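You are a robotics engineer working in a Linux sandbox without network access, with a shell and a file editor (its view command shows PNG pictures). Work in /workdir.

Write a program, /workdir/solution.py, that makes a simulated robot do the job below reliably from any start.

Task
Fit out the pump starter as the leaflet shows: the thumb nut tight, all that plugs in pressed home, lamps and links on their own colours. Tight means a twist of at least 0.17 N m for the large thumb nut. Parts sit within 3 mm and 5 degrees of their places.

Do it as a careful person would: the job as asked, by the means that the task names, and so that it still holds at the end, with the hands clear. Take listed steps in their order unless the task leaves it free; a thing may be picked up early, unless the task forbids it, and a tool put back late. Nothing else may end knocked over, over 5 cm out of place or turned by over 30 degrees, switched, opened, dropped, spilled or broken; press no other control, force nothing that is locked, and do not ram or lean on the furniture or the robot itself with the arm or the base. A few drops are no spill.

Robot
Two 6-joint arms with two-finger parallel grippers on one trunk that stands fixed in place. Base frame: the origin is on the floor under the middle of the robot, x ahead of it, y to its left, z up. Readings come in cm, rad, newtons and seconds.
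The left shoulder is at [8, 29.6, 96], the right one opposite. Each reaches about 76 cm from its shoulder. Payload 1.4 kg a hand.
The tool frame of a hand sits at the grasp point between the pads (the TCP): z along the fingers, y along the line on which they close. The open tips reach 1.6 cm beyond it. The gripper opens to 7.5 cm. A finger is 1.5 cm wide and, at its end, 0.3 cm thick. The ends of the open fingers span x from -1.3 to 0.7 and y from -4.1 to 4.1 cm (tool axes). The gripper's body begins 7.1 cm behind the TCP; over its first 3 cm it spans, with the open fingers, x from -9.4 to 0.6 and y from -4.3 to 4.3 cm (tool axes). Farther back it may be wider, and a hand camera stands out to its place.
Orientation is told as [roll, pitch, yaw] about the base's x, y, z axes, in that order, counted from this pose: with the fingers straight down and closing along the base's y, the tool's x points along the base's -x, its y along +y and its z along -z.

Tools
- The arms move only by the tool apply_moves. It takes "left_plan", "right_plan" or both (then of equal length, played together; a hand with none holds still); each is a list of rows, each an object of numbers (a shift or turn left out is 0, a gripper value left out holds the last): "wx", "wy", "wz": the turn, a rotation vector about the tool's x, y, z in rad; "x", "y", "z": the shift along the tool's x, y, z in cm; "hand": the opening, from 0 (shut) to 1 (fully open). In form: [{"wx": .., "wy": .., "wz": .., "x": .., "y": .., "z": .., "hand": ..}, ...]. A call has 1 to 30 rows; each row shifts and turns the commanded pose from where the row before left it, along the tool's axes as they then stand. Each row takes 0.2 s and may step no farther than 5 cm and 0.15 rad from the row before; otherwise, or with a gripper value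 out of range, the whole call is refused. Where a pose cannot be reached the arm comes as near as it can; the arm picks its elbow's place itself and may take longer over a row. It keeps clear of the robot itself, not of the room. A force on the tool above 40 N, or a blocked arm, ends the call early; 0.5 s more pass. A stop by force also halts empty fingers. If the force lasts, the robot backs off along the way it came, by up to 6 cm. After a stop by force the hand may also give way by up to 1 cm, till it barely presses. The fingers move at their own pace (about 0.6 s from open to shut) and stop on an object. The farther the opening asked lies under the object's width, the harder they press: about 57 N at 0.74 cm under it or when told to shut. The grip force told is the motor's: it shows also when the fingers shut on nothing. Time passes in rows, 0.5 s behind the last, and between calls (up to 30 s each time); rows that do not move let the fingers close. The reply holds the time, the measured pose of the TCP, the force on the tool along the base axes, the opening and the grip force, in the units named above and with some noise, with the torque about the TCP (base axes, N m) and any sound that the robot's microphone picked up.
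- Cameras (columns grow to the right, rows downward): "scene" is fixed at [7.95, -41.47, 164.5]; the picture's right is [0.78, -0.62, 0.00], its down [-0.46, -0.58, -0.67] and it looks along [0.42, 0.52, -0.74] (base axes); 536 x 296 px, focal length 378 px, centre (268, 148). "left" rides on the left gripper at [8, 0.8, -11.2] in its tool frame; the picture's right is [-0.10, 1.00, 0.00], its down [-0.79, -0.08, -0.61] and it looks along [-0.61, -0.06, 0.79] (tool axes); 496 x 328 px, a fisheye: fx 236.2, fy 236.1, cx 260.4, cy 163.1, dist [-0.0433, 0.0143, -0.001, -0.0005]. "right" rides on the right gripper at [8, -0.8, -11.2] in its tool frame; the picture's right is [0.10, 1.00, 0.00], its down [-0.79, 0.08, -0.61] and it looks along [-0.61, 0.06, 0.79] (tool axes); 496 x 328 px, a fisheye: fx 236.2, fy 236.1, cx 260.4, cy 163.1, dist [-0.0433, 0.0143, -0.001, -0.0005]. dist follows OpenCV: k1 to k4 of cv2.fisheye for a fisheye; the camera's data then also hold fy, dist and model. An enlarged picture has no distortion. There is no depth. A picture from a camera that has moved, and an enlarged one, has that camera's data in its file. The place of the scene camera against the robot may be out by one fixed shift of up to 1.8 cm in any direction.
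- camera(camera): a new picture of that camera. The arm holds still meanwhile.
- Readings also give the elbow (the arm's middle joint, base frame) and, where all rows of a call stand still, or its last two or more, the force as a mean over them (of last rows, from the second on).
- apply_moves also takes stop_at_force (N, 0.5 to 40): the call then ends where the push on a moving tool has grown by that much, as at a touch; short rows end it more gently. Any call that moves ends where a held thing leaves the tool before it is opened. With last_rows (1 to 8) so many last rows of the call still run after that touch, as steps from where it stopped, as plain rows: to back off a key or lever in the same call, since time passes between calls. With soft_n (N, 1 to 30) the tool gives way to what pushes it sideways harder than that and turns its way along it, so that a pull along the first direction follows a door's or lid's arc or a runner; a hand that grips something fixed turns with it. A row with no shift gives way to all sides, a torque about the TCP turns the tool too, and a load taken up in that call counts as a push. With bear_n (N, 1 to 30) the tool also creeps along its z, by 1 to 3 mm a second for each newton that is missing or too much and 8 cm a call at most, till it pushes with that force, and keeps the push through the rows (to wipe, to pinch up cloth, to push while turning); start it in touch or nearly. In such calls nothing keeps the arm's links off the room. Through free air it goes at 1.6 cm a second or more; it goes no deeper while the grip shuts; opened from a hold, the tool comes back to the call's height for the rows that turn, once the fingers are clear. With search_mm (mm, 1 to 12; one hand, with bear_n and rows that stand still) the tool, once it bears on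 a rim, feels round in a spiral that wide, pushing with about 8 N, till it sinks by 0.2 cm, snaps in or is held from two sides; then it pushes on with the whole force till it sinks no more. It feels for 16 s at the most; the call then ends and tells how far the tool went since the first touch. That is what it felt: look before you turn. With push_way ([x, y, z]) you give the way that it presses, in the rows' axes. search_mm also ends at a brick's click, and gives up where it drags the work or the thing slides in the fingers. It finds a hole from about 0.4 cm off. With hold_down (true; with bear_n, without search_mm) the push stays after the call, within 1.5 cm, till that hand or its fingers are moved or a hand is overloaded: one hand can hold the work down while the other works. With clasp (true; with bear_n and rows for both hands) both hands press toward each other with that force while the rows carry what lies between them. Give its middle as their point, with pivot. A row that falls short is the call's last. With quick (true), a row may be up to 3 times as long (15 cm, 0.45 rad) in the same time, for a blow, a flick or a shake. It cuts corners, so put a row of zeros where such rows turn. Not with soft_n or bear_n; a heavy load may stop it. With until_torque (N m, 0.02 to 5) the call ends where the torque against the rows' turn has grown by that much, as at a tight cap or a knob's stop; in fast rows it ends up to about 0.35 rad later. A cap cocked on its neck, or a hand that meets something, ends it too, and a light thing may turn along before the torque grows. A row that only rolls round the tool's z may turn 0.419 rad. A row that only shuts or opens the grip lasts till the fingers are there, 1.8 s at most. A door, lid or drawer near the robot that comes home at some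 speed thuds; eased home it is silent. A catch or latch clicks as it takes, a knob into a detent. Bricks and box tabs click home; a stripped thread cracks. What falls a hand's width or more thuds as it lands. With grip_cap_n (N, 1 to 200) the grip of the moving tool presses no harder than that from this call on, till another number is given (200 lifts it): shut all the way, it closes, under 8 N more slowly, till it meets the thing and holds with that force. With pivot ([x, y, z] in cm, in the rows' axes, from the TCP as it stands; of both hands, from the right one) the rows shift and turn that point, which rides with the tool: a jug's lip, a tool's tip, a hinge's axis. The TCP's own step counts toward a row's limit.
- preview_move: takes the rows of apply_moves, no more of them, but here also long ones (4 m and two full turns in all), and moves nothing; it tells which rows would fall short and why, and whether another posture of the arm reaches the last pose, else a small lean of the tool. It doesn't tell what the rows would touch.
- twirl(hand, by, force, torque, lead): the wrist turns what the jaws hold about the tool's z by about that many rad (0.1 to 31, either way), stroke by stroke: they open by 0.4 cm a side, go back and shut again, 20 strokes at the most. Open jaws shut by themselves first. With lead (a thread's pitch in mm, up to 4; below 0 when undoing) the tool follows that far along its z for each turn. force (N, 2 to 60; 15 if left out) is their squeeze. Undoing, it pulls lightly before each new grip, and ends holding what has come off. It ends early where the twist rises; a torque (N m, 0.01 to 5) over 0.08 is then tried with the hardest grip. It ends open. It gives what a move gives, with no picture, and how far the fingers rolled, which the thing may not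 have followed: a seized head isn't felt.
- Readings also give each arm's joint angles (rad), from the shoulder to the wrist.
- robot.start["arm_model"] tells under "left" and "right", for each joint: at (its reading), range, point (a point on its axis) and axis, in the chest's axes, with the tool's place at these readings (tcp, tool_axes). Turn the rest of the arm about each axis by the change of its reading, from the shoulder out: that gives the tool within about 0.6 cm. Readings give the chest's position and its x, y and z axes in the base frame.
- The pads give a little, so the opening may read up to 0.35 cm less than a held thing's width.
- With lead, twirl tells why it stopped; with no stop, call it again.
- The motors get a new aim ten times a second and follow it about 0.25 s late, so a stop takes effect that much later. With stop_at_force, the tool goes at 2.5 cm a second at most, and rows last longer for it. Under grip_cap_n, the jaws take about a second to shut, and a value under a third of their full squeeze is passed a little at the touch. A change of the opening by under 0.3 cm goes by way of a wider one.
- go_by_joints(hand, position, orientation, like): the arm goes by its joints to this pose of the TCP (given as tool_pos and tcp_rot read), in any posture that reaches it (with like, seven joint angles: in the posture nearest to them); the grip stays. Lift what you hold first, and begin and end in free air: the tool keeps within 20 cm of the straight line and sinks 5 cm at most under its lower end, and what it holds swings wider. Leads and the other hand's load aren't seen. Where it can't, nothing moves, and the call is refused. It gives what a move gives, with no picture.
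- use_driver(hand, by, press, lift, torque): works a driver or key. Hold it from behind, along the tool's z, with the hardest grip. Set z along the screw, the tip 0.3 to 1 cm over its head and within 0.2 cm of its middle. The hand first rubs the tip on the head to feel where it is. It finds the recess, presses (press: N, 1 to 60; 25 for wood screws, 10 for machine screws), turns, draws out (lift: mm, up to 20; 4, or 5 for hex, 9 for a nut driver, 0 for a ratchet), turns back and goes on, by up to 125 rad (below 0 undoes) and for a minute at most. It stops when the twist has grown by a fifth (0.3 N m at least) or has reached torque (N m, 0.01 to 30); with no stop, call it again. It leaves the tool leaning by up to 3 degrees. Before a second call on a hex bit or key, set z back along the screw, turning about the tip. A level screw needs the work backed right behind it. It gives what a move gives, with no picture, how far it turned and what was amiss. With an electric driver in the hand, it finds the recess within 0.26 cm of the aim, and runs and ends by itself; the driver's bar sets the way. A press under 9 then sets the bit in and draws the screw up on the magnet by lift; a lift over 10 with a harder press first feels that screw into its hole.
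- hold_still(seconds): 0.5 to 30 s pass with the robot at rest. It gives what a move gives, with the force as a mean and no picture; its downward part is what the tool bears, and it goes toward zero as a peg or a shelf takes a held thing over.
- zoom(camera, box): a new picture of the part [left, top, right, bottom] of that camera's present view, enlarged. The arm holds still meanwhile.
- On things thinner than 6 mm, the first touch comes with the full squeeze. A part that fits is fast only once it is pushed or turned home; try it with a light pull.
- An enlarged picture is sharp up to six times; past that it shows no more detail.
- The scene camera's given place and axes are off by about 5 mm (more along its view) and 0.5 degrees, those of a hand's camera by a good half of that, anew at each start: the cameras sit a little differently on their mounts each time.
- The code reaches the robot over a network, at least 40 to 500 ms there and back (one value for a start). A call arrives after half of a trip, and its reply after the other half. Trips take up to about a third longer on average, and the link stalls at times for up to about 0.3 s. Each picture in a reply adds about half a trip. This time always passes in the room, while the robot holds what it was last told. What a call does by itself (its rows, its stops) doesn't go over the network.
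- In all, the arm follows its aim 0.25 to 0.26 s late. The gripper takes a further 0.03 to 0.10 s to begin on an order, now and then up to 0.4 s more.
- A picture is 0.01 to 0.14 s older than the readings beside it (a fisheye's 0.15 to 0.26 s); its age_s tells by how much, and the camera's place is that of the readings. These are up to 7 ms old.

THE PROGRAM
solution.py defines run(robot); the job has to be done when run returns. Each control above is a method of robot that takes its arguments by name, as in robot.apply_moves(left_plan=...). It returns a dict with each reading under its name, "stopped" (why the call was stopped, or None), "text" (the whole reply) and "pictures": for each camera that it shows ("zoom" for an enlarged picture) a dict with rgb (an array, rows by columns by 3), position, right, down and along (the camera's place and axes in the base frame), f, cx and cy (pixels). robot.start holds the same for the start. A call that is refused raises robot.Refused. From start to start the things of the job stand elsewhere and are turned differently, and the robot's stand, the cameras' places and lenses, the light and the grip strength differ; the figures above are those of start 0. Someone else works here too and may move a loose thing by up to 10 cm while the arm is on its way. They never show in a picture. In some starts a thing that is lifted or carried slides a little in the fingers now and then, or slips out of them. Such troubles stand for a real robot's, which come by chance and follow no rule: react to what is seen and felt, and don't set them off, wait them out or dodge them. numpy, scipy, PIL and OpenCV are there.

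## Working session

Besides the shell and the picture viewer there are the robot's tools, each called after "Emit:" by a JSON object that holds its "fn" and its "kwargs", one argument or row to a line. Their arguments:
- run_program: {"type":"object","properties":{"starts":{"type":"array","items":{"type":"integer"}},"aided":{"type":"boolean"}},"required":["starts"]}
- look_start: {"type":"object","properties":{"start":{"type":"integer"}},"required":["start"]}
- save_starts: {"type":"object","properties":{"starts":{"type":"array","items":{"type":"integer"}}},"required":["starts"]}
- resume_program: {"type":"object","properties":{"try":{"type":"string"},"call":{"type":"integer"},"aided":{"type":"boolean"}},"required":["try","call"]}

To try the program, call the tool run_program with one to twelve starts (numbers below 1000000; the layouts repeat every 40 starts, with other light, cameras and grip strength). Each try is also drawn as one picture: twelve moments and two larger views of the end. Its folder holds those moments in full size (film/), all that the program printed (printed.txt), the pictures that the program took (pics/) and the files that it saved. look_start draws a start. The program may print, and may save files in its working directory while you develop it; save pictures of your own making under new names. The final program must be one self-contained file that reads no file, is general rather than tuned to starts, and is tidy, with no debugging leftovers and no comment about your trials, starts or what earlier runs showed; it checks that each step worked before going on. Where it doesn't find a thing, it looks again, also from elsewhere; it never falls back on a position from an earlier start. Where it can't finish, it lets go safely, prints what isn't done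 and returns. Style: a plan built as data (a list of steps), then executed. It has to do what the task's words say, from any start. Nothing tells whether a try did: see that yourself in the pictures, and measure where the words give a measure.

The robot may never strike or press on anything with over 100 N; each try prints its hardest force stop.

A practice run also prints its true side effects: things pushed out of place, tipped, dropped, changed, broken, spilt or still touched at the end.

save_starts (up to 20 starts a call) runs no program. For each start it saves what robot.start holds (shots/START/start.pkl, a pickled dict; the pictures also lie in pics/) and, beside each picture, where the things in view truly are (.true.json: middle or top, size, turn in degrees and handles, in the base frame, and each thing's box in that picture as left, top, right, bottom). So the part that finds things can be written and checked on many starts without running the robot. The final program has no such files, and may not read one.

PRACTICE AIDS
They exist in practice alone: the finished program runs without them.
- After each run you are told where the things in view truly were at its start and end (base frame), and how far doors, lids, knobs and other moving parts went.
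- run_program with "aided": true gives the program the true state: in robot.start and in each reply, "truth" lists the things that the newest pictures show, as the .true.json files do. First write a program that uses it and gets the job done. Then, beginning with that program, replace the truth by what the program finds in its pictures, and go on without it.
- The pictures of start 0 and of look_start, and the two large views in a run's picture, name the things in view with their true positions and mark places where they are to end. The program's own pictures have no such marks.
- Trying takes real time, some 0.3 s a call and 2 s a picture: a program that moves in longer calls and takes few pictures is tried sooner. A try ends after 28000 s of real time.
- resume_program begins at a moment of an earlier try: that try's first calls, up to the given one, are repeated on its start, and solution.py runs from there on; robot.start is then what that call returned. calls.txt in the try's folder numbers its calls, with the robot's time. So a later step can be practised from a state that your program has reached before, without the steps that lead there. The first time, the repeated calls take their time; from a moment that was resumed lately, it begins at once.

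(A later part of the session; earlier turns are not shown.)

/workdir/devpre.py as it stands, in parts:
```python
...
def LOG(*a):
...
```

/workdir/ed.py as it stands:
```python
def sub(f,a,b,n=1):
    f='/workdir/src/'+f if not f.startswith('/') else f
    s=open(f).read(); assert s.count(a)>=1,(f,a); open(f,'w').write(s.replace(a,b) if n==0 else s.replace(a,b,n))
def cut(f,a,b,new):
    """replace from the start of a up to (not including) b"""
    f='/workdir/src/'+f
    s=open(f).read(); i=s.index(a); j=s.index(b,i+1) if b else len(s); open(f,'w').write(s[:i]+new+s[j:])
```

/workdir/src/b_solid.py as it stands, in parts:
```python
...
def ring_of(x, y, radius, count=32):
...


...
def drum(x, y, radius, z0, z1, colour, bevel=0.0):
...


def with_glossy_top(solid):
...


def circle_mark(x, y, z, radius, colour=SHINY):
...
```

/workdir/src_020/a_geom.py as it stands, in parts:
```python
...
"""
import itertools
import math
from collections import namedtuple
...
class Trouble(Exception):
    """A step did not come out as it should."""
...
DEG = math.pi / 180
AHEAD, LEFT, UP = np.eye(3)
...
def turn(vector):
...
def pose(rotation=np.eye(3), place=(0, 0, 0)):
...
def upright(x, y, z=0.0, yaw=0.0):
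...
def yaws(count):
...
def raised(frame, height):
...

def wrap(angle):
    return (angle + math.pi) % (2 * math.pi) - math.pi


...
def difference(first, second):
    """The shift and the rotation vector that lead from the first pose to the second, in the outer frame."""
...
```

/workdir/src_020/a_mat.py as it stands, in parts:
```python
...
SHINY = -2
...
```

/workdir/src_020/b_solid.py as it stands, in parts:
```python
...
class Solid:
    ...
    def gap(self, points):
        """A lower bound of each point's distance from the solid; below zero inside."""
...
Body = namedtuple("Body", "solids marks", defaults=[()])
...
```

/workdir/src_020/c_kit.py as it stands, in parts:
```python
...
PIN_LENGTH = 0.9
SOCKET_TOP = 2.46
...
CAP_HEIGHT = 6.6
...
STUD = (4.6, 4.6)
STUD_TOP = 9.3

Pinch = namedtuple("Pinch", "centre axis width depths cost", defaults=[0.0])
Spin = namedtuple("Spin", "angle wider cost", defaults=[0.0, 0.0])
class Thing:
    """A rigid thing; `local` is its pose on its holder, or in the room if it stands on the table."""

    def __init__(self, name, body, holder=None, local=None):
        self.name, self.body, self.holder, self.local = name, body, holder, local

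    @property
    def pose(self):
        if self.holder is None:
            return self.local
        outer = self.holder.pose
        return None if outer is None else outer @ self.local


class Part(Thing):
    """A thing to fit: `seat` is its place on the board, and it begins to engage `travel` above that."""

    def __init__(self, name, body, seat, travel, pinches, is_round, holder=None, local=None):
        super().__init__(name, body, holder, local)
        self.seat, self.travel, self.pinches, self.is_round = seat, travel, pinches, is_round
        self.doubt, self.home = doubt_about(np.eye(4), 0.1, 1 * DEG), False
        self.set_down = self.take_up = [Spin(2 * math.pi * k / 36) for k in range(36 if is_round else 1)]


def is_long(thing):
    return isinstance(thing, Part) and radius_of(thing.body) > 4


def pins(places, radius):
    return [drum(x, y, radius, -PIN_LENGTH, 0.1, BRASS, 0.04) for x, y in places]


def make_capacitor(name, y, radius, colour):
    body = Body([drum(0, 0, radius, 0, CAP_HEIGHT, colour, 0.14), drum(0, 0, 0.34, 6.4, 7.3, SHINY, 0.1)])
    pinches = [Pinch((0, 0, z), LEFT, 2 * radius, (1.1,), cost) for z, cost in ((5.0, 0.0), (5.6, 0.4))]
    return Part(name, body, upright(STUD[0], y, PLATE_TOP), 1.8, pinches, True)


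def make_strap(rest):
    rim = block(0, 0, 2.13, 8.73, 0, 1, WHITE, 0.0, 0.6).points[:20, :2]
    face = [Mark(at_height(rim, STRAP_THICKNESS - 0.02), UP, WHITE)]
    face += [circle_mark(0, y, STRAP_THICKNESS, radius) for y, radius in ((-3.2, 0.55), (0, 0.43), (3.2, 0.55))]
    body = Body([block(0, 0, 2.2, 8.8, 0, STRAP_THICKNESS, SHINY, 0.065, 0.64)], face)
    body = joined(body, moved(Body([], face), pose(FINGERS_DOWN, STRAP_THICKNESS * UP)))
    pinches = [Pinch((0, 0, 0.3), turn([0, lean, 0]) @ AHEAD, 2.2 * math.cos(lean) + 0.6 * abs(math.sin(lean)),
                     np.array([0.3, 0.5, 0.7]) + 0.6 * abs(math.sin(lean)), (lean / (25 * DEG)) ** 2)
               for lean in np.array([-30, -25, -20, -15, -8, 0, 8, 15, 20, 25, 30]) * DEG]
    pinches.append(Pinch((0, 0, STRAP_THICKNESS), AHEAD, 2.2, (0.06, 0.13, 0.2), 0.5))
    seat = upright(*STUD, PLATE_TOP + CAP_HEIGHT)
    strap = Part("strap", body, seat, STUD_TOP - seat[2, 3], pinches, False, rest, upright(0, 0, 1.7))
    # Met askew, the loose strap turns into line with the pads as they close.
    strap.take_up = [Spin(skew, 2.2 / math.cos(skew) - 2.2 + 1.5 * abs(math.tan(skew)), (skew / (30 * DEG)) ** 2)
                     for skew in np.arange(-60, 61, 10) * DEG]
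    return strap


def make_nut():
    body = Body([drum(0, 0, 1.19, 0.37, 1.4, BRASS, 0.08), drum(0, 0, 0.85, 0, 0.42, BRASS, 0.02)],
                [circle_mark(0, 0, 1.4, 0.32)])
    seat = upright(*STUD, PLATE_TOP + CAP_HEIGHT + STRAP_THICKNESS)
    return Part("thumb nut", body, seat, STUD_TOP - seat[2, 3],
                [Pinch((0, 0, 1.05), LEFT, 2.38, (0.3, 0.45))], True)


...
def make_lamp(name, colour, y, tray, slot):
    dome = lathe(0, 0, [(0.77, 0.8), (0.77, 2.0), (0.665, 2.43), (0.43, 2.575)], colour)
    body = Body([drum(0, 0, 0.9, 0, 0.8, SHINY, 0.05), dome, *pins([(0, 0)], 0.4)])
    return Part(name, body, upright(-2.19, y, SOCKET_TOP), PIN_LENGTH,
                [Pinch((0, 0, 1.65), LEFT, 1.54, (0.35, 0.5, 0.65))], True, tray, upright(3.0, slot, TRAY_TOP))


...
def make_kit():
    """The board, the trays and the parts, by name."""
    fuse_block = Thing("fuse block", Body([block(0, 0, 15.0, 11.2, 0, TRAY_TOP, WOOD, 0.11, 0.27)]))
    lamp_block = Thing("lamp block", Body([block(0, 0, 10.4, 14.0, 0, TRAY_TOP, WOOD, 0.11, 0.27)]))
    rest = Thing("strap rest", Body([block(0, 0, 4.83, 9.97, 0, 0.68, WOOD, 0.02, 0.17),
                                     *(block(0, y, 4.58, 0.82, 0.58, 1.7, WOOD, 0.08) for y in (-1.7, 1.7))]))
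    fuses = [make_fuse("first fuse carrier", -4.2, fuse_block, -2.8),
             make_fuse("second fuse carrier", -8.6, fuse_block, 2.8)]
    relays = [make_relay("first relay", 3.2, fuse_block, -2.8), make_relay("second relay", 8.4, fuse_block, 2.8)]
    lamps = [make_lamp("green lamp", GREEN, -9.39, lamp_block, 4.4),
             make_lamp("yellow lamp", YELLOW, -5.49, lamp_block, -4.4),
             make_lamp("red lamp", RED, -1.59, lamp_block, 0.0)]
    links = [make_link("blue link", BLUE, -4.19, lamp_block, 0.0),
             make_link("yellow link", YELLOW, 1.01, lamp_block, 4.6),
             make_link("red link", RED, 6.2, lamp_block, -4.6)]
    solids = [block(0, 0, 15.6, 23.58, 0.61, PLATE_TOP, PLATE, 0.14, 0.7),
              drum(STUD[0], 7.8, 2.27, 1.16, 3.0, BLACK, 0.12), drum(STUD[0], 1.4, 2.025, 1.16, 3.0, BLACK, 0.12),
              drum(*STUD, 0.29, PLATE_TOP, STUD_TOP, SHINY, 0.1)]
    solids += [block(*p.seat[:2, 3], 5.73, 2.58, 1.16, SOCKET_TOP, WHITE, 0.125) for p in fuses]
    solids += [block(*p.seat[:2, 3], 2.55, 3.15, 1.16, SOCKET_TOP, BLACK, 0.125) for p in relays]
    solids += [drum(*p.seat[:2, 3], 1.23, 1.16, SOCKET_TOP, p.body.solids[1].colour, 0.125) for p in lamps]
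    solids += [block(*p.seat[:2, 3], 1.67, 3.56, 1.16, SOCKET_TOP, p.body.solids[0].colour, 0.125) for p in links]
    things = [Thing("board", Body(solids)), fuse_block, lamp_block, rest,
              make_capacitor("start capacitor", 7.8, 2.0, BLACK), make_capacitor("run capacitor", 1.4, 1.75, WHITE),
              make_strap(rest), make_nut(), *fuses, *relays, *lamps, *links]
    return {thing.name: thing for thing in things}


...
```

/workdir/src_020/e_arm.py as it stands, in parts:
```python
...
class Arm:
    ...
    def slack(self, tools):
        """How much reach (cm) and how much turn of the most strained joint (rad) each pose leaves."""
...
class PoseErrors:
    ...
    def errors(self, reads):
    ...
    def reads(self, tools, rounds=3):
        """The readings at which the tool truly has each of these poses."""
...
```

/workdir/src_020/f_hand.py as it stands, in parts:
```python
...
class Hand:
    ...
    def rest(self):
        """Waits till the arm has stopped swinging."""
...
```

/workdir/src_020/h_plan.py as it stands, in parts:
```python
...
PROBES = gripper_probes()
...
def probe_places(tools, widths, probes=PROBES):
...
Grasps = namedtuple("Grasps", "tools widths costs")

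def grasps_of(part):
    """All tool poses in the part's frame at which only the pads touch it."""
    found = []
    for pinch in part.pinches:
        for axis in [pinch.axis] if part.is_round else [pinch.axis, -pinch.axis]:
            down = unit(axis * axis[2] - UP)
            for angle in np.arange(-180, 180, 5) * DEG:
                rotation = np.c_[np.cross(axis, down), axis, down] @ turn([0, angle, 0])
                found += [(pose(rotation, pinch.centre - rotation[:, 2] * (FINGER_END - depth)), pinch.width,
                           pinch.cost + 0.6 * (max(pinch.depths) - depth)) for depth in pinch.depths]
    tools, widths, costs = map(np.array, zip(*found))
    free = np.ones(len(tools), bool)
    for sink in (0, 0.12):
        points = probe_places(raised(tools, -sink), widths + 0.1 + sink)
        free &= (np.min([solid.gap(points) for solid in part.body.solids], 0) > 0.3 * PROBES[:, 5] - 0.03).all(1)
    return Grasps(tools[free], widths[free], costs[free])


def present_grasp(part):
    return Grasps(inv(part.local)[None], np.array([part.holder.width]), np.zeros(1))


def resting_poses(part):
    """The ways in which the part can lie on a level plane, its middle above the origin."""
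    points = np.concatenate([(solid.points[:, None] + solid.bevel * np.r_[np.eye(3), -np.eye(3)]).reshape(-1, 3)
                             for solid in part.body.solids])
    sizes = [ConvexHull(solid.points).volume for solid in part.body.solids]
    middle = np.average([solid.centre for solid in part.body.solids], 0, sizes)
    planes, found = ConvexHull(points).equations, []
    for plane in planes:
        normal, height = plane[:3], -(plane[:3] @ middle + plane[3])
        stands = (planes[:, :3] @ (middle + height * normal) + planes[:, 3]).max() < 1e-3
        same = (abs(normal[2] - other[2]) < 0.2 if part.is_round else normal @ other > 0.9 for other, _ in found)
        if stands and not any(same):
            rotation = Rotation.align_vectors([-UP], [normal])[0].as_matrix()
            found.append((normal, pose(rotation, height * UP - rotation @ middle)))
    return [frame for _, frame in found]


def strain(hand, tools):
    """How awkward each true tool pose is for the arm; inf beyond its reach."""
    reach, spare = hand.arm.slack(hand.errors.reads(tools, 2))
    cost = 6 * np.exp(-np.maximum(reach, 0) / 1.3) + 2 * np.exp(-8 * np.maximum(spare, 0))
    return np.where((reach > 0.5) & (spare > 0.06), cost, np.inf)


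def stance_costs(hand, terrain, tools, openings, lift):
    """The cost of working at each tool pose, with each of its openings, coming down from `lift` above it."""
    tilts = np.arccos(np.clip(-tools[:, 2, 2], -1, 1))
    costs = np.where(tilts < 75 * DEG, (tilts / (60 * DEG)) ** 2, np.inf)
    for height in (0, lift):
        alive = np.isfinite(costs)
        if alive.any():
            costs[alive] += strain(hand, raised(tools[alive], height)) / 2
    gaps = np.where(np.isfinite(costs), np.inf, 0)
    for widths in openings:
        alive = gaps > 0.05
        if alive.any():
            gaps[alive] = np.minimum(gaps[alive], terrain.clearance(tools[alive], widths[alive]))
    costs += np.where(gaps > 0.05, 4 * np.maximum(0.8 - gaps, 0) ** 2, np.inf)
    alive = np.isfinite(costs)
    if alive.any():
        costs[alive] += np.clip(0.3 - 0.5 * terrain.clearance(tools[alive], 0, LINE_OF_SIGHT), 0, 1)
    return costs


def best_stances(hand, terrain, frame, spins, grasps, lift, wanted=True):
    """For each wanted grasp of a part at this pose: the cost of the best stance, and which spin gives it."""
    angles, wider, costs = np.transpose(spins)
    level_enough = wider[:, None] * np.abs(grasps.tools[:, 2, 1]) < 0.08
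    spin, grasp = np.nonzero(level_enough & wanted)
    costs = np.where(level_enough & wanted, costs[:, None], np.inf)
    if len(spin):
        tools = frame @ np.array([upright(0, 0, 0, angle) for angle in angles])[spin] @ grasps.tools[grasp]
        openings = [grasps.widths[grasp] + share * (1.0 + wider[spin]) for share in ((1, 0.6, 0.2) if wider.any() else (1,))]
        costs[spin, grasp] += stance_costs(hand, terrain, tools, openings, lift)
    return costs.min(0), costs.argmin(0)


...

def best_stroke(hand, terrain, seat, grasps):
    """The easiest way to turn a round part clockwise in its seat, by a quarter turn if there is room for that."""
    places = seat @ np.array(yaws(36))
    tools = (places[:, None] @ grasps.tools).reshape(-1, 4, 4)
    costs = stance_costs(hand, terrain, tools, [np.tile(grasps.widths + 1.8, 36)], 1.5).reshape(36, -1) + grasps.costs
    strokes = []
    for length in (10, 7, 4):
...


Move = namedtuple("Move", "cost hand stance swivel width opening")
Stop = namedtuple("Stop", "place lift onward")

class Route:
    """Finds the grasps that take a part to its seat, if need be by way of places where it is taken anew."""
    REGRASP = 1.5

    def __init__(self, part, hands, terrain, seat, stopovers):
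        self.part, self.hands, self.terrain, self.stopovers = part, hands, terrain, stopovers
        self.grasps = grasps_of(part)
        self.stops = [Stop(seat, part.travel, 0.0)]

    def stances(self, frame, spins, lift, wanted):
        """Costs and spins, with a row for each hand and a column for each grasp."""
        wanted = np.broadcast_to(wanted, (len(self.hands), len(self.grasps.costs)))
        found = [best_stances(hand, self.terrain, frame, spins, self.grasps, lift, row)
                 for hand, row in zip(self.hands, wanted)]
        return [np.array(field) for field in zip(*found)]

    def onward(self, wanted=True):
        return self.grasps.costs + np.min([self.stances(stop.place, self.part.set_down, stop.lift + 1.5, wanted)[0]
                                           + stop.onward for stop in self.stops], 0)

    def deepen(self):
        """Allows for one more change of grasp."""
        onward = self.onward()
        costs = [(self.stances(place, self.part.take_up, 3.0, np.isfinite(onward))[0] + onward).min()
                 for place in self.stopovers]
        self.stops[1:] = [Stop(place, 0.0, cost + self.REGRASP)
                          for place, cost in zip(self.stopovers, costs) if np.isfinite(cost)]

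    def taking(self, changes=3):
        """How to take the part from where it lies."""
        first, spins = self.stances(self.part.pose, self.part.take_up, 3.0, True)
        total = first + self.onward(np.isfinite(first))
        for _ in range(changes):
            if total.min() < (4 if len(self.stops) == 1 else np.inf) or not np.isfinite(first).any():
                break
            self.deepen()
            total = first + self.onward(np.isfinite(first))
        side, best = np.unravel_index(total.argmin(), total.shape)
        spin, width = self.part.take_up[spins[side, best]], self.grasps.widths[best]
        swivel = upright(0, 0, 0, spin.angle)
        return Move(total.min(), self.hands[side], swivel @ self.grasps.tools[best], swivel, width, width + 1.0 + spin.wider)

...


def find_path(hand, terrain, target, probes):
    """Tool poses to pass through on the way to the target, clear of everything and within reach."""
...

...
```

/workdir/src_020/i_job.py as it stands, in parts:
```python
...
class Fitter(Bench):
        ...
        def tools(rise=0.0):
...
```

```bash
cd /workdir && cat > e2.py <<'E'
from ed import *
sub('a_geom.py','import itertools\n','import functools\nimport itertools\n')
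sub('a_geom.py','''def wrap(angle):''','''def backed(tool, height):
    """The tool pose raised by this height, at first along the planes of its pads."""
    way = UP - tool[:3, 1] * tool[2, 1]
    return upright(*(min(height, 1.3) * way[:2] / way[2]), height) @ tool


def wrap(angle):''')
# kit
cut('c_kit.py','class Part(Thing):','def is_long','''class Part(Thing):
    """A thing to fit: `seat` is its place on the board, and it begins to engage `travel` above that.

    It looks the same in `folds` turns about its own axis.
    """

    def __init__(self, name, body, seat, travel, pinches, folds, holder=None, local=None):
        super().__init__(name, body, holder, local)
        self.seat, self.travel, self.pinches, self.folds = seat, travel, pinches, folds
        self.set_down = self.take_up = spins(folds if self.is_round else 1)
        self.doubt = self.held_width = self.last_rest = None
        self.home = False


def spins(count):
    return [Spin(2 * math.pi * k / count) for k in range(count)]


''')
sub('c_kit.py','''    def __init__(self, name, body, holder=None, local=None):
        self.name, self.body, self.holder, self.local = name, body, holder, local
''','''    folds, astray = 1, False

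    def __init__(self, name, body, holder=None, local=None):
        self.name, self.body, self.holder, self.local = name, body, holder, local

    @property
    def is_round(self):
        return self.folds == ROUND
''')
sub('c_kit.py','''or in the room if it stands on the table."""

''','''or in the room if it stands on the table."""
''')
sub('c_kit.py','STUD_TOP = 9.3\n','STUD_TOP = 9.3\nROUND = 36\n')
sub('c_kit.py','''    body = Body([drum(0, 0, radius, 0, CAP_HEIGHT, colour, 0.14), drum(0, 0, 0.34, 6.4, 7.3, SHINY, 0.1)])
''','''    can = with_glossy_top(drum(0, 0, radius, 0, CAP_HEIGHT, colour, 0.14))
    body = Body([can, drum(0, 0, 0.34, 6.4, 7.3, SHINY, 0.1)], [circle_mark(0, 0, CAP_HEIGHT - 0.02, radius - 0.07)])
''')
sub('c_kit.py','1.8, pinches, True)','1.8, pinches, ROUND)')
sub('c_kit.py','[-30, -25, -20, -15, -8, 0, 8, 15, 20, 25, 30]','[-25, -20, -15, -8, 0, 8, 15, 20, 25]')
sub('c_kit.py','pinches, False','pinches, 2',0)
sub('c_kit.py','''upright(-1.6, y, SOCKET_TOP), PIN_LENGTH, pinches, 2''','''upright(-1.6, y, SOCKET_TOP), PIN_LENGTH, pinches, 1''')
sub('c_kit.py','(0.3, 0.45))], True)','(0.3, 0.45))], ROUND)')
sub('c_kit.py','(0.35, 0.5, 0.65))], True,','(0.35, 0.5, 0.65))], ROUND,')
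sub('c_kit.py','''    body = Body([drum(0, 0, 1.19, 0.37, 1.4, BRASS, 0.08), drum(0, 0, 0.85, 0, 0.42, BRASS, 0.02)],
                [circle_mark(0, 0, 1.4, 0.32)])''','''    body = Body([with_glossy_top(drum(0, 0, 1.18, 0.39, 1.4, BRASS, 0.08)), drum(0, 0, 0.87, 0, 0.44, BRASS, 0.02)],
                [circle_mark(0, 0, 1.4, 0.36), circle_mark(0, 0, 1.39, 1.14)])''')
sub('c_kit.py','7.8, 2.0, BLACK)','7.8, 1.99, BLACK)')

# planning
sub('h_plan.py','def grasps_of(part):','@functools.cache\ndef grasps_of(part):')
cut('h_plan.py','    free = np.ones(len(tools), bool)','def present_grasp','''    free = np.ones((3, len(tools)), bool)
    for row, sink in zip(free, (0, 0.12, 0.3)):
        for chunk in np.array_split(np.arange(len(tools)), len(tools) // 50):
            points = probe_places(raised(tools[chunk], -sink), widths[chunk] + 0.1 + sink)
            row[chunk] = (np.min([solid.gap(points) for solid in part.body.solids], 0) > 0.3 * PROBES[:, 5] - 0.03).all(1)
    usable = free[0] & free[1]
    return Grasps(tools[usable], widths[usable], (costs + 0.5 * ~free[2])[usable])


''')
cut('h_plan.py','def resting_poses(part):','def strain','''@functools.cache
def resting_poses(part):
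    """The ways in which the part lies safely on a level plane, its middle above the origin."""
    points = np.concatenate([(solid.points[:, None] + solid.bevel * np.r_[np.eye(3), -np.eye(3)]).reshape(-1, 3)
                             for solid in part.body.solids])
    sizes = [ConvexHull(solid.points).volume for solid in part.body.solids]
    middle = np.average([solid.centre for solid in part.body.solids], 0, sizes)
    planes, found = ConvexHull(points).equations, []
    for plane in sorted(planes, key=lambda plane: -(plane[:3] @ middle + plane[3])):
        normal, height = plane[:3], -(plane[:3] @ middle + plane[3])
        rotation = Rotation.align_vectors([-UP], [normal])[0].as_matrix()
        same = (abs(normal[2] - other[2]) < 0.3 if part.is_round else normal @ other > 0.9 for other, _ in found)
        if any(same):
            continue
        lying = (points - middle) @ rotation.T
        tipped = turn(ring_of(0, 0, 9 * DEG, 12) @ np.eye(2, 3))[:, 2] @ lying.T
        if (-tipped.min(1) > height - 0.01).all():
            found.append((normal, pose(rotation, height * UP - rotation @ middle)))
    return [frame for _, frame in found]


def lying_poses(part, headings):
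    """The resting poses, turned to so many headings where that makes a difference."""
    return [spin @ rest for rest in resting_poses(part)
            for spin in yaws(1 if part.is_round and abs(rest[2, 2]) > 0.99 else headings)]


''')
cut('h_plan.py','def strain','def stance_costs','''def strain(hand, tools, margin=0.0):
    """How awkward each true tool pose is for the arm; inf beyond its reach, less a margin from 0 to 1."""
    reach, spare = hand.arm.slack(hand.errors.reads(tools, 2))
    cost = 6 * np.exp(-np.maximum(reach, 0) / 1.3) + 2 * np.exp(-8 * np.maximum(spare, 0))
    return np.where((reach > 0.5 * margin) & (spare > 0.06 * margin), cost, np.inf)


''')
sub('h_plan.py','def stance_costs(hand, terrain, tools, openings, lift):','def stance_costs(hand, terrain, tools, openings, lift, margin):')
sub('h_plan.py','strain(hand, raised(tools[alive], height)) / 2','strain(hand, raised(tools[alive], height), margin) / 2')
sub('h_plan.py','''    gaps = np.where(np.isfinite(costs), np.inf, 0)
    for widths in openings:
        alive = gaps > 0.05
''','''    gaps, least = np.where(np.isfinite(costs), np.inf, -1), 0.15 * margin - 0.1
    for widths in openings:
        alive = gaps > least
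''')
sub('h_plan.py','np.where(gaps > 0.05, 4 *','np.where(gaps > least, 4 *')
sub('h_plan.py','def best_stances(hand, terrain, frame, spins, grasps, lift, wanted=True):','def best_stances(hand, terrain, frame, turns, grasps, lift, margin, wanted=True):')
sub('h_plan.py','np.transpose(spins)','np.transpose(turns)')
sub('h_plan.py','tools, openings, lift)\n    return costs.min(0)','tools, openings, lift, margin)\n    return costs.min(0)')
sub('h_plan.py','''    costs = stance_costs(hand, terrain, tools, [np.tile(grasps.widths + 1.8, 36)], 1.5).reshape(36, -1) + grasps.costs
''','''    costs = stance_costs(hand, terrain, tools, [np.tile(grasps.widths + 1.8, 36)], 1.5, margin)
    costs = costs.reshape(36, -1) + grasps.costs
''')
sub('h_plan.py','def best_stroke(hand, terrain, seat, grasps):','def best_stroke(hand, terrain, seat, grasps, margin):')
cut('h_plan.py','class Route:','def find_path','''class Route:
    """Finds the grasps that take a part to its seat, if need be by way of places where it is taken anew."""
    REGRASP, MOST_CHANGES = 1.5, 3

    def __init__(self, part, hands, terrain, seat, stopovers):
        self.part, self.hands, self.terrain, self.stopovers = part, hands, terrain, stopovers
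        self.grasps = grasps_of(part)
        self.stops = [Stop(seat, part.travel, 0.0)]
        self.margin, self.changes = 1.0, 0

    def stances(self, frame, turns, lift, wanted):
        """Costs and spins, with a row for each hand and a column for each grasp."""
        wanted = np.broadcast_to(wanted, (len(self.hands), len(self.grasps.costs)))
        found = [best_stances(hand, self.terrain, frame, turns, self.grasps, lift, self.margin, row)
                 for hand, row in zip(self.hands, wanted)]
        return [np.array(field) for field in zip(*found)]

    def onward(self, wanted=True):
        return self.grasps.costs + np.min([self.stances(stop.place, self.part.set_down, stop.lift + 1.5, wanted)[0]
                                           + stop.onward for stop in self.stops], 0)

    def deepen(self):
        """Allows for one more change of grasp; tells whether it did."""
        if self.changes == self.MOST_CHANGES:
            return False
        onward = self.onward()
        costs = [(self.stances(place, self.part.take_up, 3.0, np.isfinite(onward))[0] + onward).min()
                 for place in self.stopovers]
        self.stops[1:] = [Stop(place, 0.0, cost + self.REGRASP)
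                          for place, cost in zip(self.stopovers, costs) if np.isfinite(cost)]
        self.changes += 1
        return True

    def taking(self):
        """How to take the part from where it lies, with room to spare if that can be had."""
        first, turns = self.stances(self.part.pose, self.part.take_up, 3.0, True)
        total = first + self.onward(np.isfinite(first))
        while np.isfinite(first).any() and not total.min() < (np.inf if self.changes else 4) and self.deepen():
            total = first + self.onward(np.isfinite(first))
        if not np.isfinite(total.min()):
            if self.margin < 1:
                raise Trouble("no grasp leads to its place")
            self.margin, self.changes = 0.2, 0
            return self.taking()
        side, best = np.unravel_index(total.argmin(), total.shape)
        spin, width = self.part.take_up[turns[side, best]], self.grasps.widths[best]
        swivel = upright(0, 0, 0, spin.angle)
        return Move(total.min(), self.hands[side], swivel @ self.grasps.tools[best], swivel, width, width + 1.0 + spin.wider)

    def best_stop(self, stops):
        """The best of these stops for the part as it sits in the fingers, and its pose there; None if none will do."""
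        part = self.part
        found = [best_stances(part.holder, self.terrain, stop.place, part.set_down, present_grasp(part), stop.lift + 1.5, 0)
                 for stop in stops]
        total = [cost[0] + stop.onward for (cost, _), stop in zip(found, stops)]
        best = int(np.argmin(total))
        LOG("placing", best, total[best], len(total))  # DEV
        if not np.isfinite(total[best]):
            return None
        return stops[best], stops[best].place @ upright(0, 0, 0, part.set_down[found[best][1][0]].angle)

    def placing(self, onward=True):
        """Where to put the held part: on toward its seat if wanted and possible, else back or anywhere safe."""
        found = onward and self.best_stop(self.stops)
        while onward and not found and self.deepen():
            found = self.best_stop(self.stops)
        found = found or self.best_stop([Stop(self.part.last_rest, 0.0, 0.0)]
                                        + [Stop(place, 0.0, 10.0) for place in self.stopovers])
        if not found:
            raise Trouble("there is no place for it as it sits in the fingers")
        return found


''')
E
python e2.py && cat > t5.py <<'E'
from V import *
import resource
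k=make_kit()
for n in ('run capacitor','strap','thumb nut','first fuse carrier','first relay','red lamp','red link'):
    t=time.time(); p=k[n]; g=grasps_of(p); t1=time.time()-t; R=resting_poses(p)
    print(n,len(g.costs),f'{t1:.1f}s {time.time()-t-t1:.1f}s',[(r[2,:3].round(2).tolist(),round(float(r[2,3]),2)) for r in R])
print(resource.getrusage(0).ru_maxrss//1024)
E
OMP_NUM_THREADS=1 python t5.py
```

```text
run capacitor 144 0.2s 0.1s [([0.71, 0.71, 0.0], 1.71), ([0.0, 0.0, 1.0], 0.0)]
strap 4320 1.5s 0.0s [([-0.0, 0.0, -1.0], 0.6), ([0.0, 0.0, 1.0], 0.0), ([-1.0, 0.0, 0.0], 1.1), ([1.0, 0.0, 0.0], 1.1)]
thumb nut 144 0.2s 0.0s [([-0.0, 0.0, -1.0], 1.4), ([0.0, 0.0, 1.0], 0.0), ([-0.65, -0.53, 0.55], 0.71), ([0.77, -0.63, 0.0], 1.16)]
first fuse carrier 316 0.9s 0.0s [([0.0, 0.99, -0.17], 1.26), ([-0.0, -0.99, -0.17], 1.26), ([-0.0, 0.0, -1.0], 3.01), ([0.0, 0.0, 1.0], 0.9), ([0.94, 0.0, -0.33], 2.69), ([-0.94, 0.0, -0.33], 2.69), ([0.83, 0.0, 0.56], 1.95), ([-0.83, 0.0, 0.56], 1.95)]
first relay 288 0.6s 0.0s [([-1.0, 0.0, -0.01], 1.1), ([1.0, 0.0, -0.01], 1.1), ([-0.0, -1.0, -0.01], 1.41), ([0.0, 1.0, -0.01], 1.41), ([-0.71, 0.71, -0.06], 1.75), ([-0.71, -0.71, -0.06], 1.75), ([0.71, -0.71, -0.06], 1.75), ([0.71, 0.71, -0.06], 1.75), ([-0.0, 0.0, -1.0], 3.52), ([0.0, 0.0, 1.0], 0.9)]
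red lamp 203 0.4s 0.1s [([0.63, -0.77, -0.09], 0.95), ([-0.0, 0.0, -1.0], 2.58), ([0.0, 0.0, 1.0], 0.9)]
red link 720 0.8s 0.0s [([1.0, 0.0, 0.0], 0.59), ([-1.0, 0.0, 0.0], 0.59), ([-0.0, 0.0, -1.0], 2.41), ([-0.0, -0.94, -0.33], 1.77), ([0.0, 0.94, -0.33], 1.77), ([0.0, 0.0, 1.0], 0.9)]
167
```

```bash
cd /workdir && diff -q src src_020; sed -i 's/ring_of(0, 0, 9 \* DEG, 12)/ring_of(0, 0, 18 * DEG, 12)/' src/h_plan.py && OMP_NUM_THREADS=1 python t5.py; sed -n 1,22p src/c_kit.py; sed -n 22,52p src/c_kit.py; cat build.py
```

```text
Files src/a_geom.py and src_020/a_geom.py differ
Files src/b_solid.py and src_020/b_solid.py differ
Files src/c_kit.py and src_020/c_kit.py differ
Files src/d_vision.py and src_020/d_vision.py differ
Files src/h_plan.py and src_020/h_plan.py differ
run capacitor 144 0.2s 0.0s [([0.71, 0.71, 0.0], 1.71), ([0.0, 0.0, 1.0], 0.0)]
strap 4320 1.3s 0.0s [([-0.0, 0.0, -1.0], 0.6), ([0.0, 0.0, 1.0], 0.0), ([-1.0, 0.0, 0.0], 1.1), ([1.0, 0.0, 0.0], 1.1)]
thumb nut 144 0.1s 0.0s [([-0.0, 0.0, -1.0], 1.4), ([0.0, 0.0, 1.0], 0.0), ([-0.65, -0.53, 0.55], 0.71), ([0.77, -0.63, 0.0], 1.16)]
first fuse carrier 316 0.8s 0.0s [([0.0, 0.99, -0.17], 1.26), ([-0.0, -0.99, -0.17], 1.26), ([-0.0, 0.0, -1.0], 3.01), ([0.94, 0.0, -0.33], 2.69), ([-0.94, 0.0, -0.33], 2.69), ([0.83, 0.0, 0.56], 1.95), ([-0.83, 0.0, 0.56], 1.95)]
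first relay 288 0.6s 0.0s [([-1.0, 0.0, -0.01], 1.1), ([1.0, 0.0, -0.01], 1.1), ([-0.0, -1.0, -0.01], 1.41), ([0.0, 1.0, -0.01], 1.41), ([-0.0, 0.0, -1.0], 3.52), ([0.0, 0.0, 1.0], 0.9)]
red lamp 203 0.5s 0.1s [([0.63, -0.77, -0.09], 0.95), ([-0.0, 0.0, -1.0], 2.58), ([0.0, 0.0, 1.0], 0.9)]
red link 720 0.9s 0.0s [([1.0, 0.0, 0.0], 0.59), ([-1.0, 0.0, 0.0], 0.59), ([-0.0, 0.0, -1.0], 2.41), ([-0.0, -0.94, -0.33], 1.77), ([0.0, 0.94, -0.33], 1.77)]
167
# ---------------------------------------------------------------- the kit and the gripper

PIN_LENGTH = 0.9
SOCKET_TOP = 2.46
TRAY_TOP = 1.4
PLATE_TOP = 1.19
CAP_HEIGHT = 6.6
STRAP_THICKNESS = 0.6
STUD = (4.6, 4.6)
STUD_TOP = 9.3
ROUND = 36

Pinch = namedtuple("Pinch", "centre axis width depths cost", defaults=[0.0])
Spin = namedtuple("Spin", "angle wider cost", defaults=[0.0, 0.0])


class Thing:
    """A rigid thing; `local` is its pose on its holder, or in the room if it stands on the table."""
    folds, astray = 1, False

    def __init__(self, name, body, holder=None, local=None):
        self.name, self.body, self.holder, self.local = name, body, holder, local
        self.name, self.body, self.holder, self.local = name, body, holder, local

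    @property
    def is_round(self):
        return self.folds == ROUND

    @property
    def pose(self):
        if self.holder is None:
            return self.local
        outer = self.holder.pose
        return None if outer is None else outer @ self.local


class Part(Thing):
    """A thing to fit: `seat` is its place on the board, and it begins to engage `travel` above that.

    It looks the same in `folds` turns about its own axis.
    """

    def __init__(self, name, body, seat, travel, pinches, folds, holder=None, local=None):
        super().__init__(name, body, holder, local)
        self.seat, self.travel, self.pinches, self.folds = seat, travel, pinches, folds
        self.set_down = self.take_up = spins(folds if self.is_round else 1)
        self.doubt = self.held_width = self.last_rest = None
        self.home = False


def spins(count):
    return [Spin(2 * math.pi * k / count) for k in range(count)]

import sys,glob,re
src=''.join(open(f).read() for f in sorted(glob.glob('/workdir/src/[a-y]_*.py')))
if len(sys.argv)>1:
    src+='\n\n'+open('/workdir/devpre.py').read()+'\n'+''.join(open(f).read() for f in sys.argv[1:])
else:
    src=''.join(l for l in src.splitlines(True) if not l.rstrip().endswith('# DEV'))
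compile(src,'s','exec');open('/workdir/solution.py','w').write(src)
```

```bash
cd /workdir && for s in 43 46; do ./L 20 $s 'press|] at |confirm (run|start|strap)' | head -19 | cut -c1-100; done; for s in 41 43 46 48; do ./L 20 $s 'confirm' ; done | python3 -c "
import sys,re,numpy as np
a=np.array([[float(x) for x in re.findall(r'\[([^\]]*)\]',l)[-1].split()] for l in sys.stdin]);print(np.abs(a).max(0), np.percentile(np.abs(a),90,axis=0))"; ./L 20 46 'gauge' | cut -c1-50
```

```text
[72] press 1.5 [-.029 .156 1.385 .006 -.003 .003] [5.7 -.1 -1.9] [-.07, .03, -.01]
[73] press 3 [-.062 .195 .843 .018 -.003 .007] [-1.8 -1. -.9] [-.12, -.1, -.01]
[74] press 5 [-.07 .342 .241 .026 -.01 .01] [.4 -.8 -.1] [-.14, -.12, .0]
[75] press 7.5 [-.059 .408 -.128 .034 -.008 .011] [2.5 -.7 3.] [-.06, -.07, -.03]
[78] at [-.019 .155 .103 .03 -.021 .007]
[83] confirm run capacitor .8 39 [-.002 .012 .033 -.012 . -.001]
[124] press 1.5 [-.118 -.049 1.482 .004 .006 -.005] [-3.5 .3 .6] [-.01, .06, .0]
[125] press 3 [-.101 .031 .851 .014 .003 -.005] [1.8 -.7 .8] [-.06, -.02, -.05]
[126] press 5 [-.129 .095 -.129 .022 .001 -.004] [2.4 -.1 2.3] [-.01, .01, -.02]
[129] at [-.029 -.096 .011 .019 -.004 -.009]
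[134] confirm start capacitor .54 25 [.026 -.019 -.515 .023 .01 .003]
[168] press 2 [.037 .169 -.083 .006 -.002 .003] [3.61 1.55 2.52] [-.13, .02, .02]
[211] press 1.5 [-.093 .052 .71 .004 .005 -.002] [5.41 -1.15 -.01] [-.01, .05, .01]
[212] press 3 [-.128 .023 .057 .009 .003 -.002] [-1.6 -.24 -.72] [-.05, -.08, -.02]
[215] at [-.01 .032 .096 .007 -.001 -.006]
[221] confirm strap .85 132 [-.008 .065 .093 .005 -.006 -.005]
[305] press 2 [.122 .112 .099 -.003 .001 .] [2.9 1.5 3.5] [-.03, .01, .01]
[360] press 1.5 [-.066 -.103 .664 .002 .003 -.004] [-2. 2.1 1.] [.01, -.05, .0]
[361] press 3 [-.094 -.077 .632 -.001 .006 -.002] [2.8 -1.7 2.4] [.07, .04, -.02]
[80] press 1.5 [-.076 .065 1.37 .002 .001 .001] [4.2 -.67 -1.14] [-.04, -.04, -.01]
[81] press 3 [-.068 .127 1.139 .005 .001 .001] [.82 -.5 -.13] [-.05, -.08, -.05]
[82] press 5 [-.08 .215 .646 .018 -.002 .004] [3.18 -.92 .46] [-.11, -.07, .0]
[83] press 7.5 [-.12 .337 -.147 .024 -.003 .009] [2. -1.1 3.9] [-.08, -.06, .02]
[86] at [-.05 .053 .081 .02 -.014 .002]
[91] confirm run capacitor .81 42 [.004 .026 .04 -.011 .002 -.003]
[146] press 1.5 [.076 -.005 1.671 -.004 -.007 -.001] [1. .6 -.2] [.05, .0, -.01]
[147] press 3 [-.065 .17 1.681 .001 -. .002] [1. -.8 -.1] [.04, -.04, .0]
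[148] press 5 [-.2 .025 1.631 .001 .001 .002] [6.1 -.8 4.2] [.03, .14, .04]
[149] press 7.5 [-.263 .118 1.501 .002 .003 .004] [1. -.7 5.1] [-.04, .01, .03]
[150] press 10 [-.324 .104 1.401 .003 .008 .003] [1.3 -.6 7.4] [-.03, .09, -.01]
[154] at [-.248 -.054 1.774 -.004 -.003 -.001]
[167] press 1.5 [.144 -.152 1.351 -.005 -.005 -.] [3.9 -.6 -.3] [.01, .03, .0]
[168] press 3 [.084 -.194 .96 -.001 -.005 -.002] [1.4 -1.6 .7] [-.05, -.01, -.06]
[169] press 5 [.085 -.06 -.063 .006 -.005 -.] [2.5 -.1 3.] [-.07, -.04, -.02]
[172] at [.276 -.35 .082 .004 -.01 -.002]
[179] confirm start capacitor .56 27 [.001 -.011 .037 .003 .001 .]
[225] press 2 [-.128 -.086 .034 -.003 -.003 -.002] [-2.7 -.7 .6] [.1, -.09, .01]
[276] press 1.5 [-.08 .032 .654 .002 .002 .002] [6.77 -2.26 .15] [.07, .03, -.04]
[399] gauge .711 32 .573
[425] gauge .727 32 .493
[451] gauge .756 34 .407
[474] gauge .756 34 .348
[497] gauge .711 32 .273
[522] gauge .733 33 .197
[546] gauge .733 33 .104
[570] gauge .6 27 .032
[594] gauge .981 51 .022Traceback (most recent call last):
  File "<string>", line 3, in <module>
    a=np.array([[float(x) for x in re.findall(r'\[([^\]]*)\]',l)[-1].split()] for l in sys.stdin]);print(np.abs(a).max(0), np.percentile(np.abs(a),90,axis=0))
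                 ~~~~~^^^
ValueError: could not convert string to float: '.'
```

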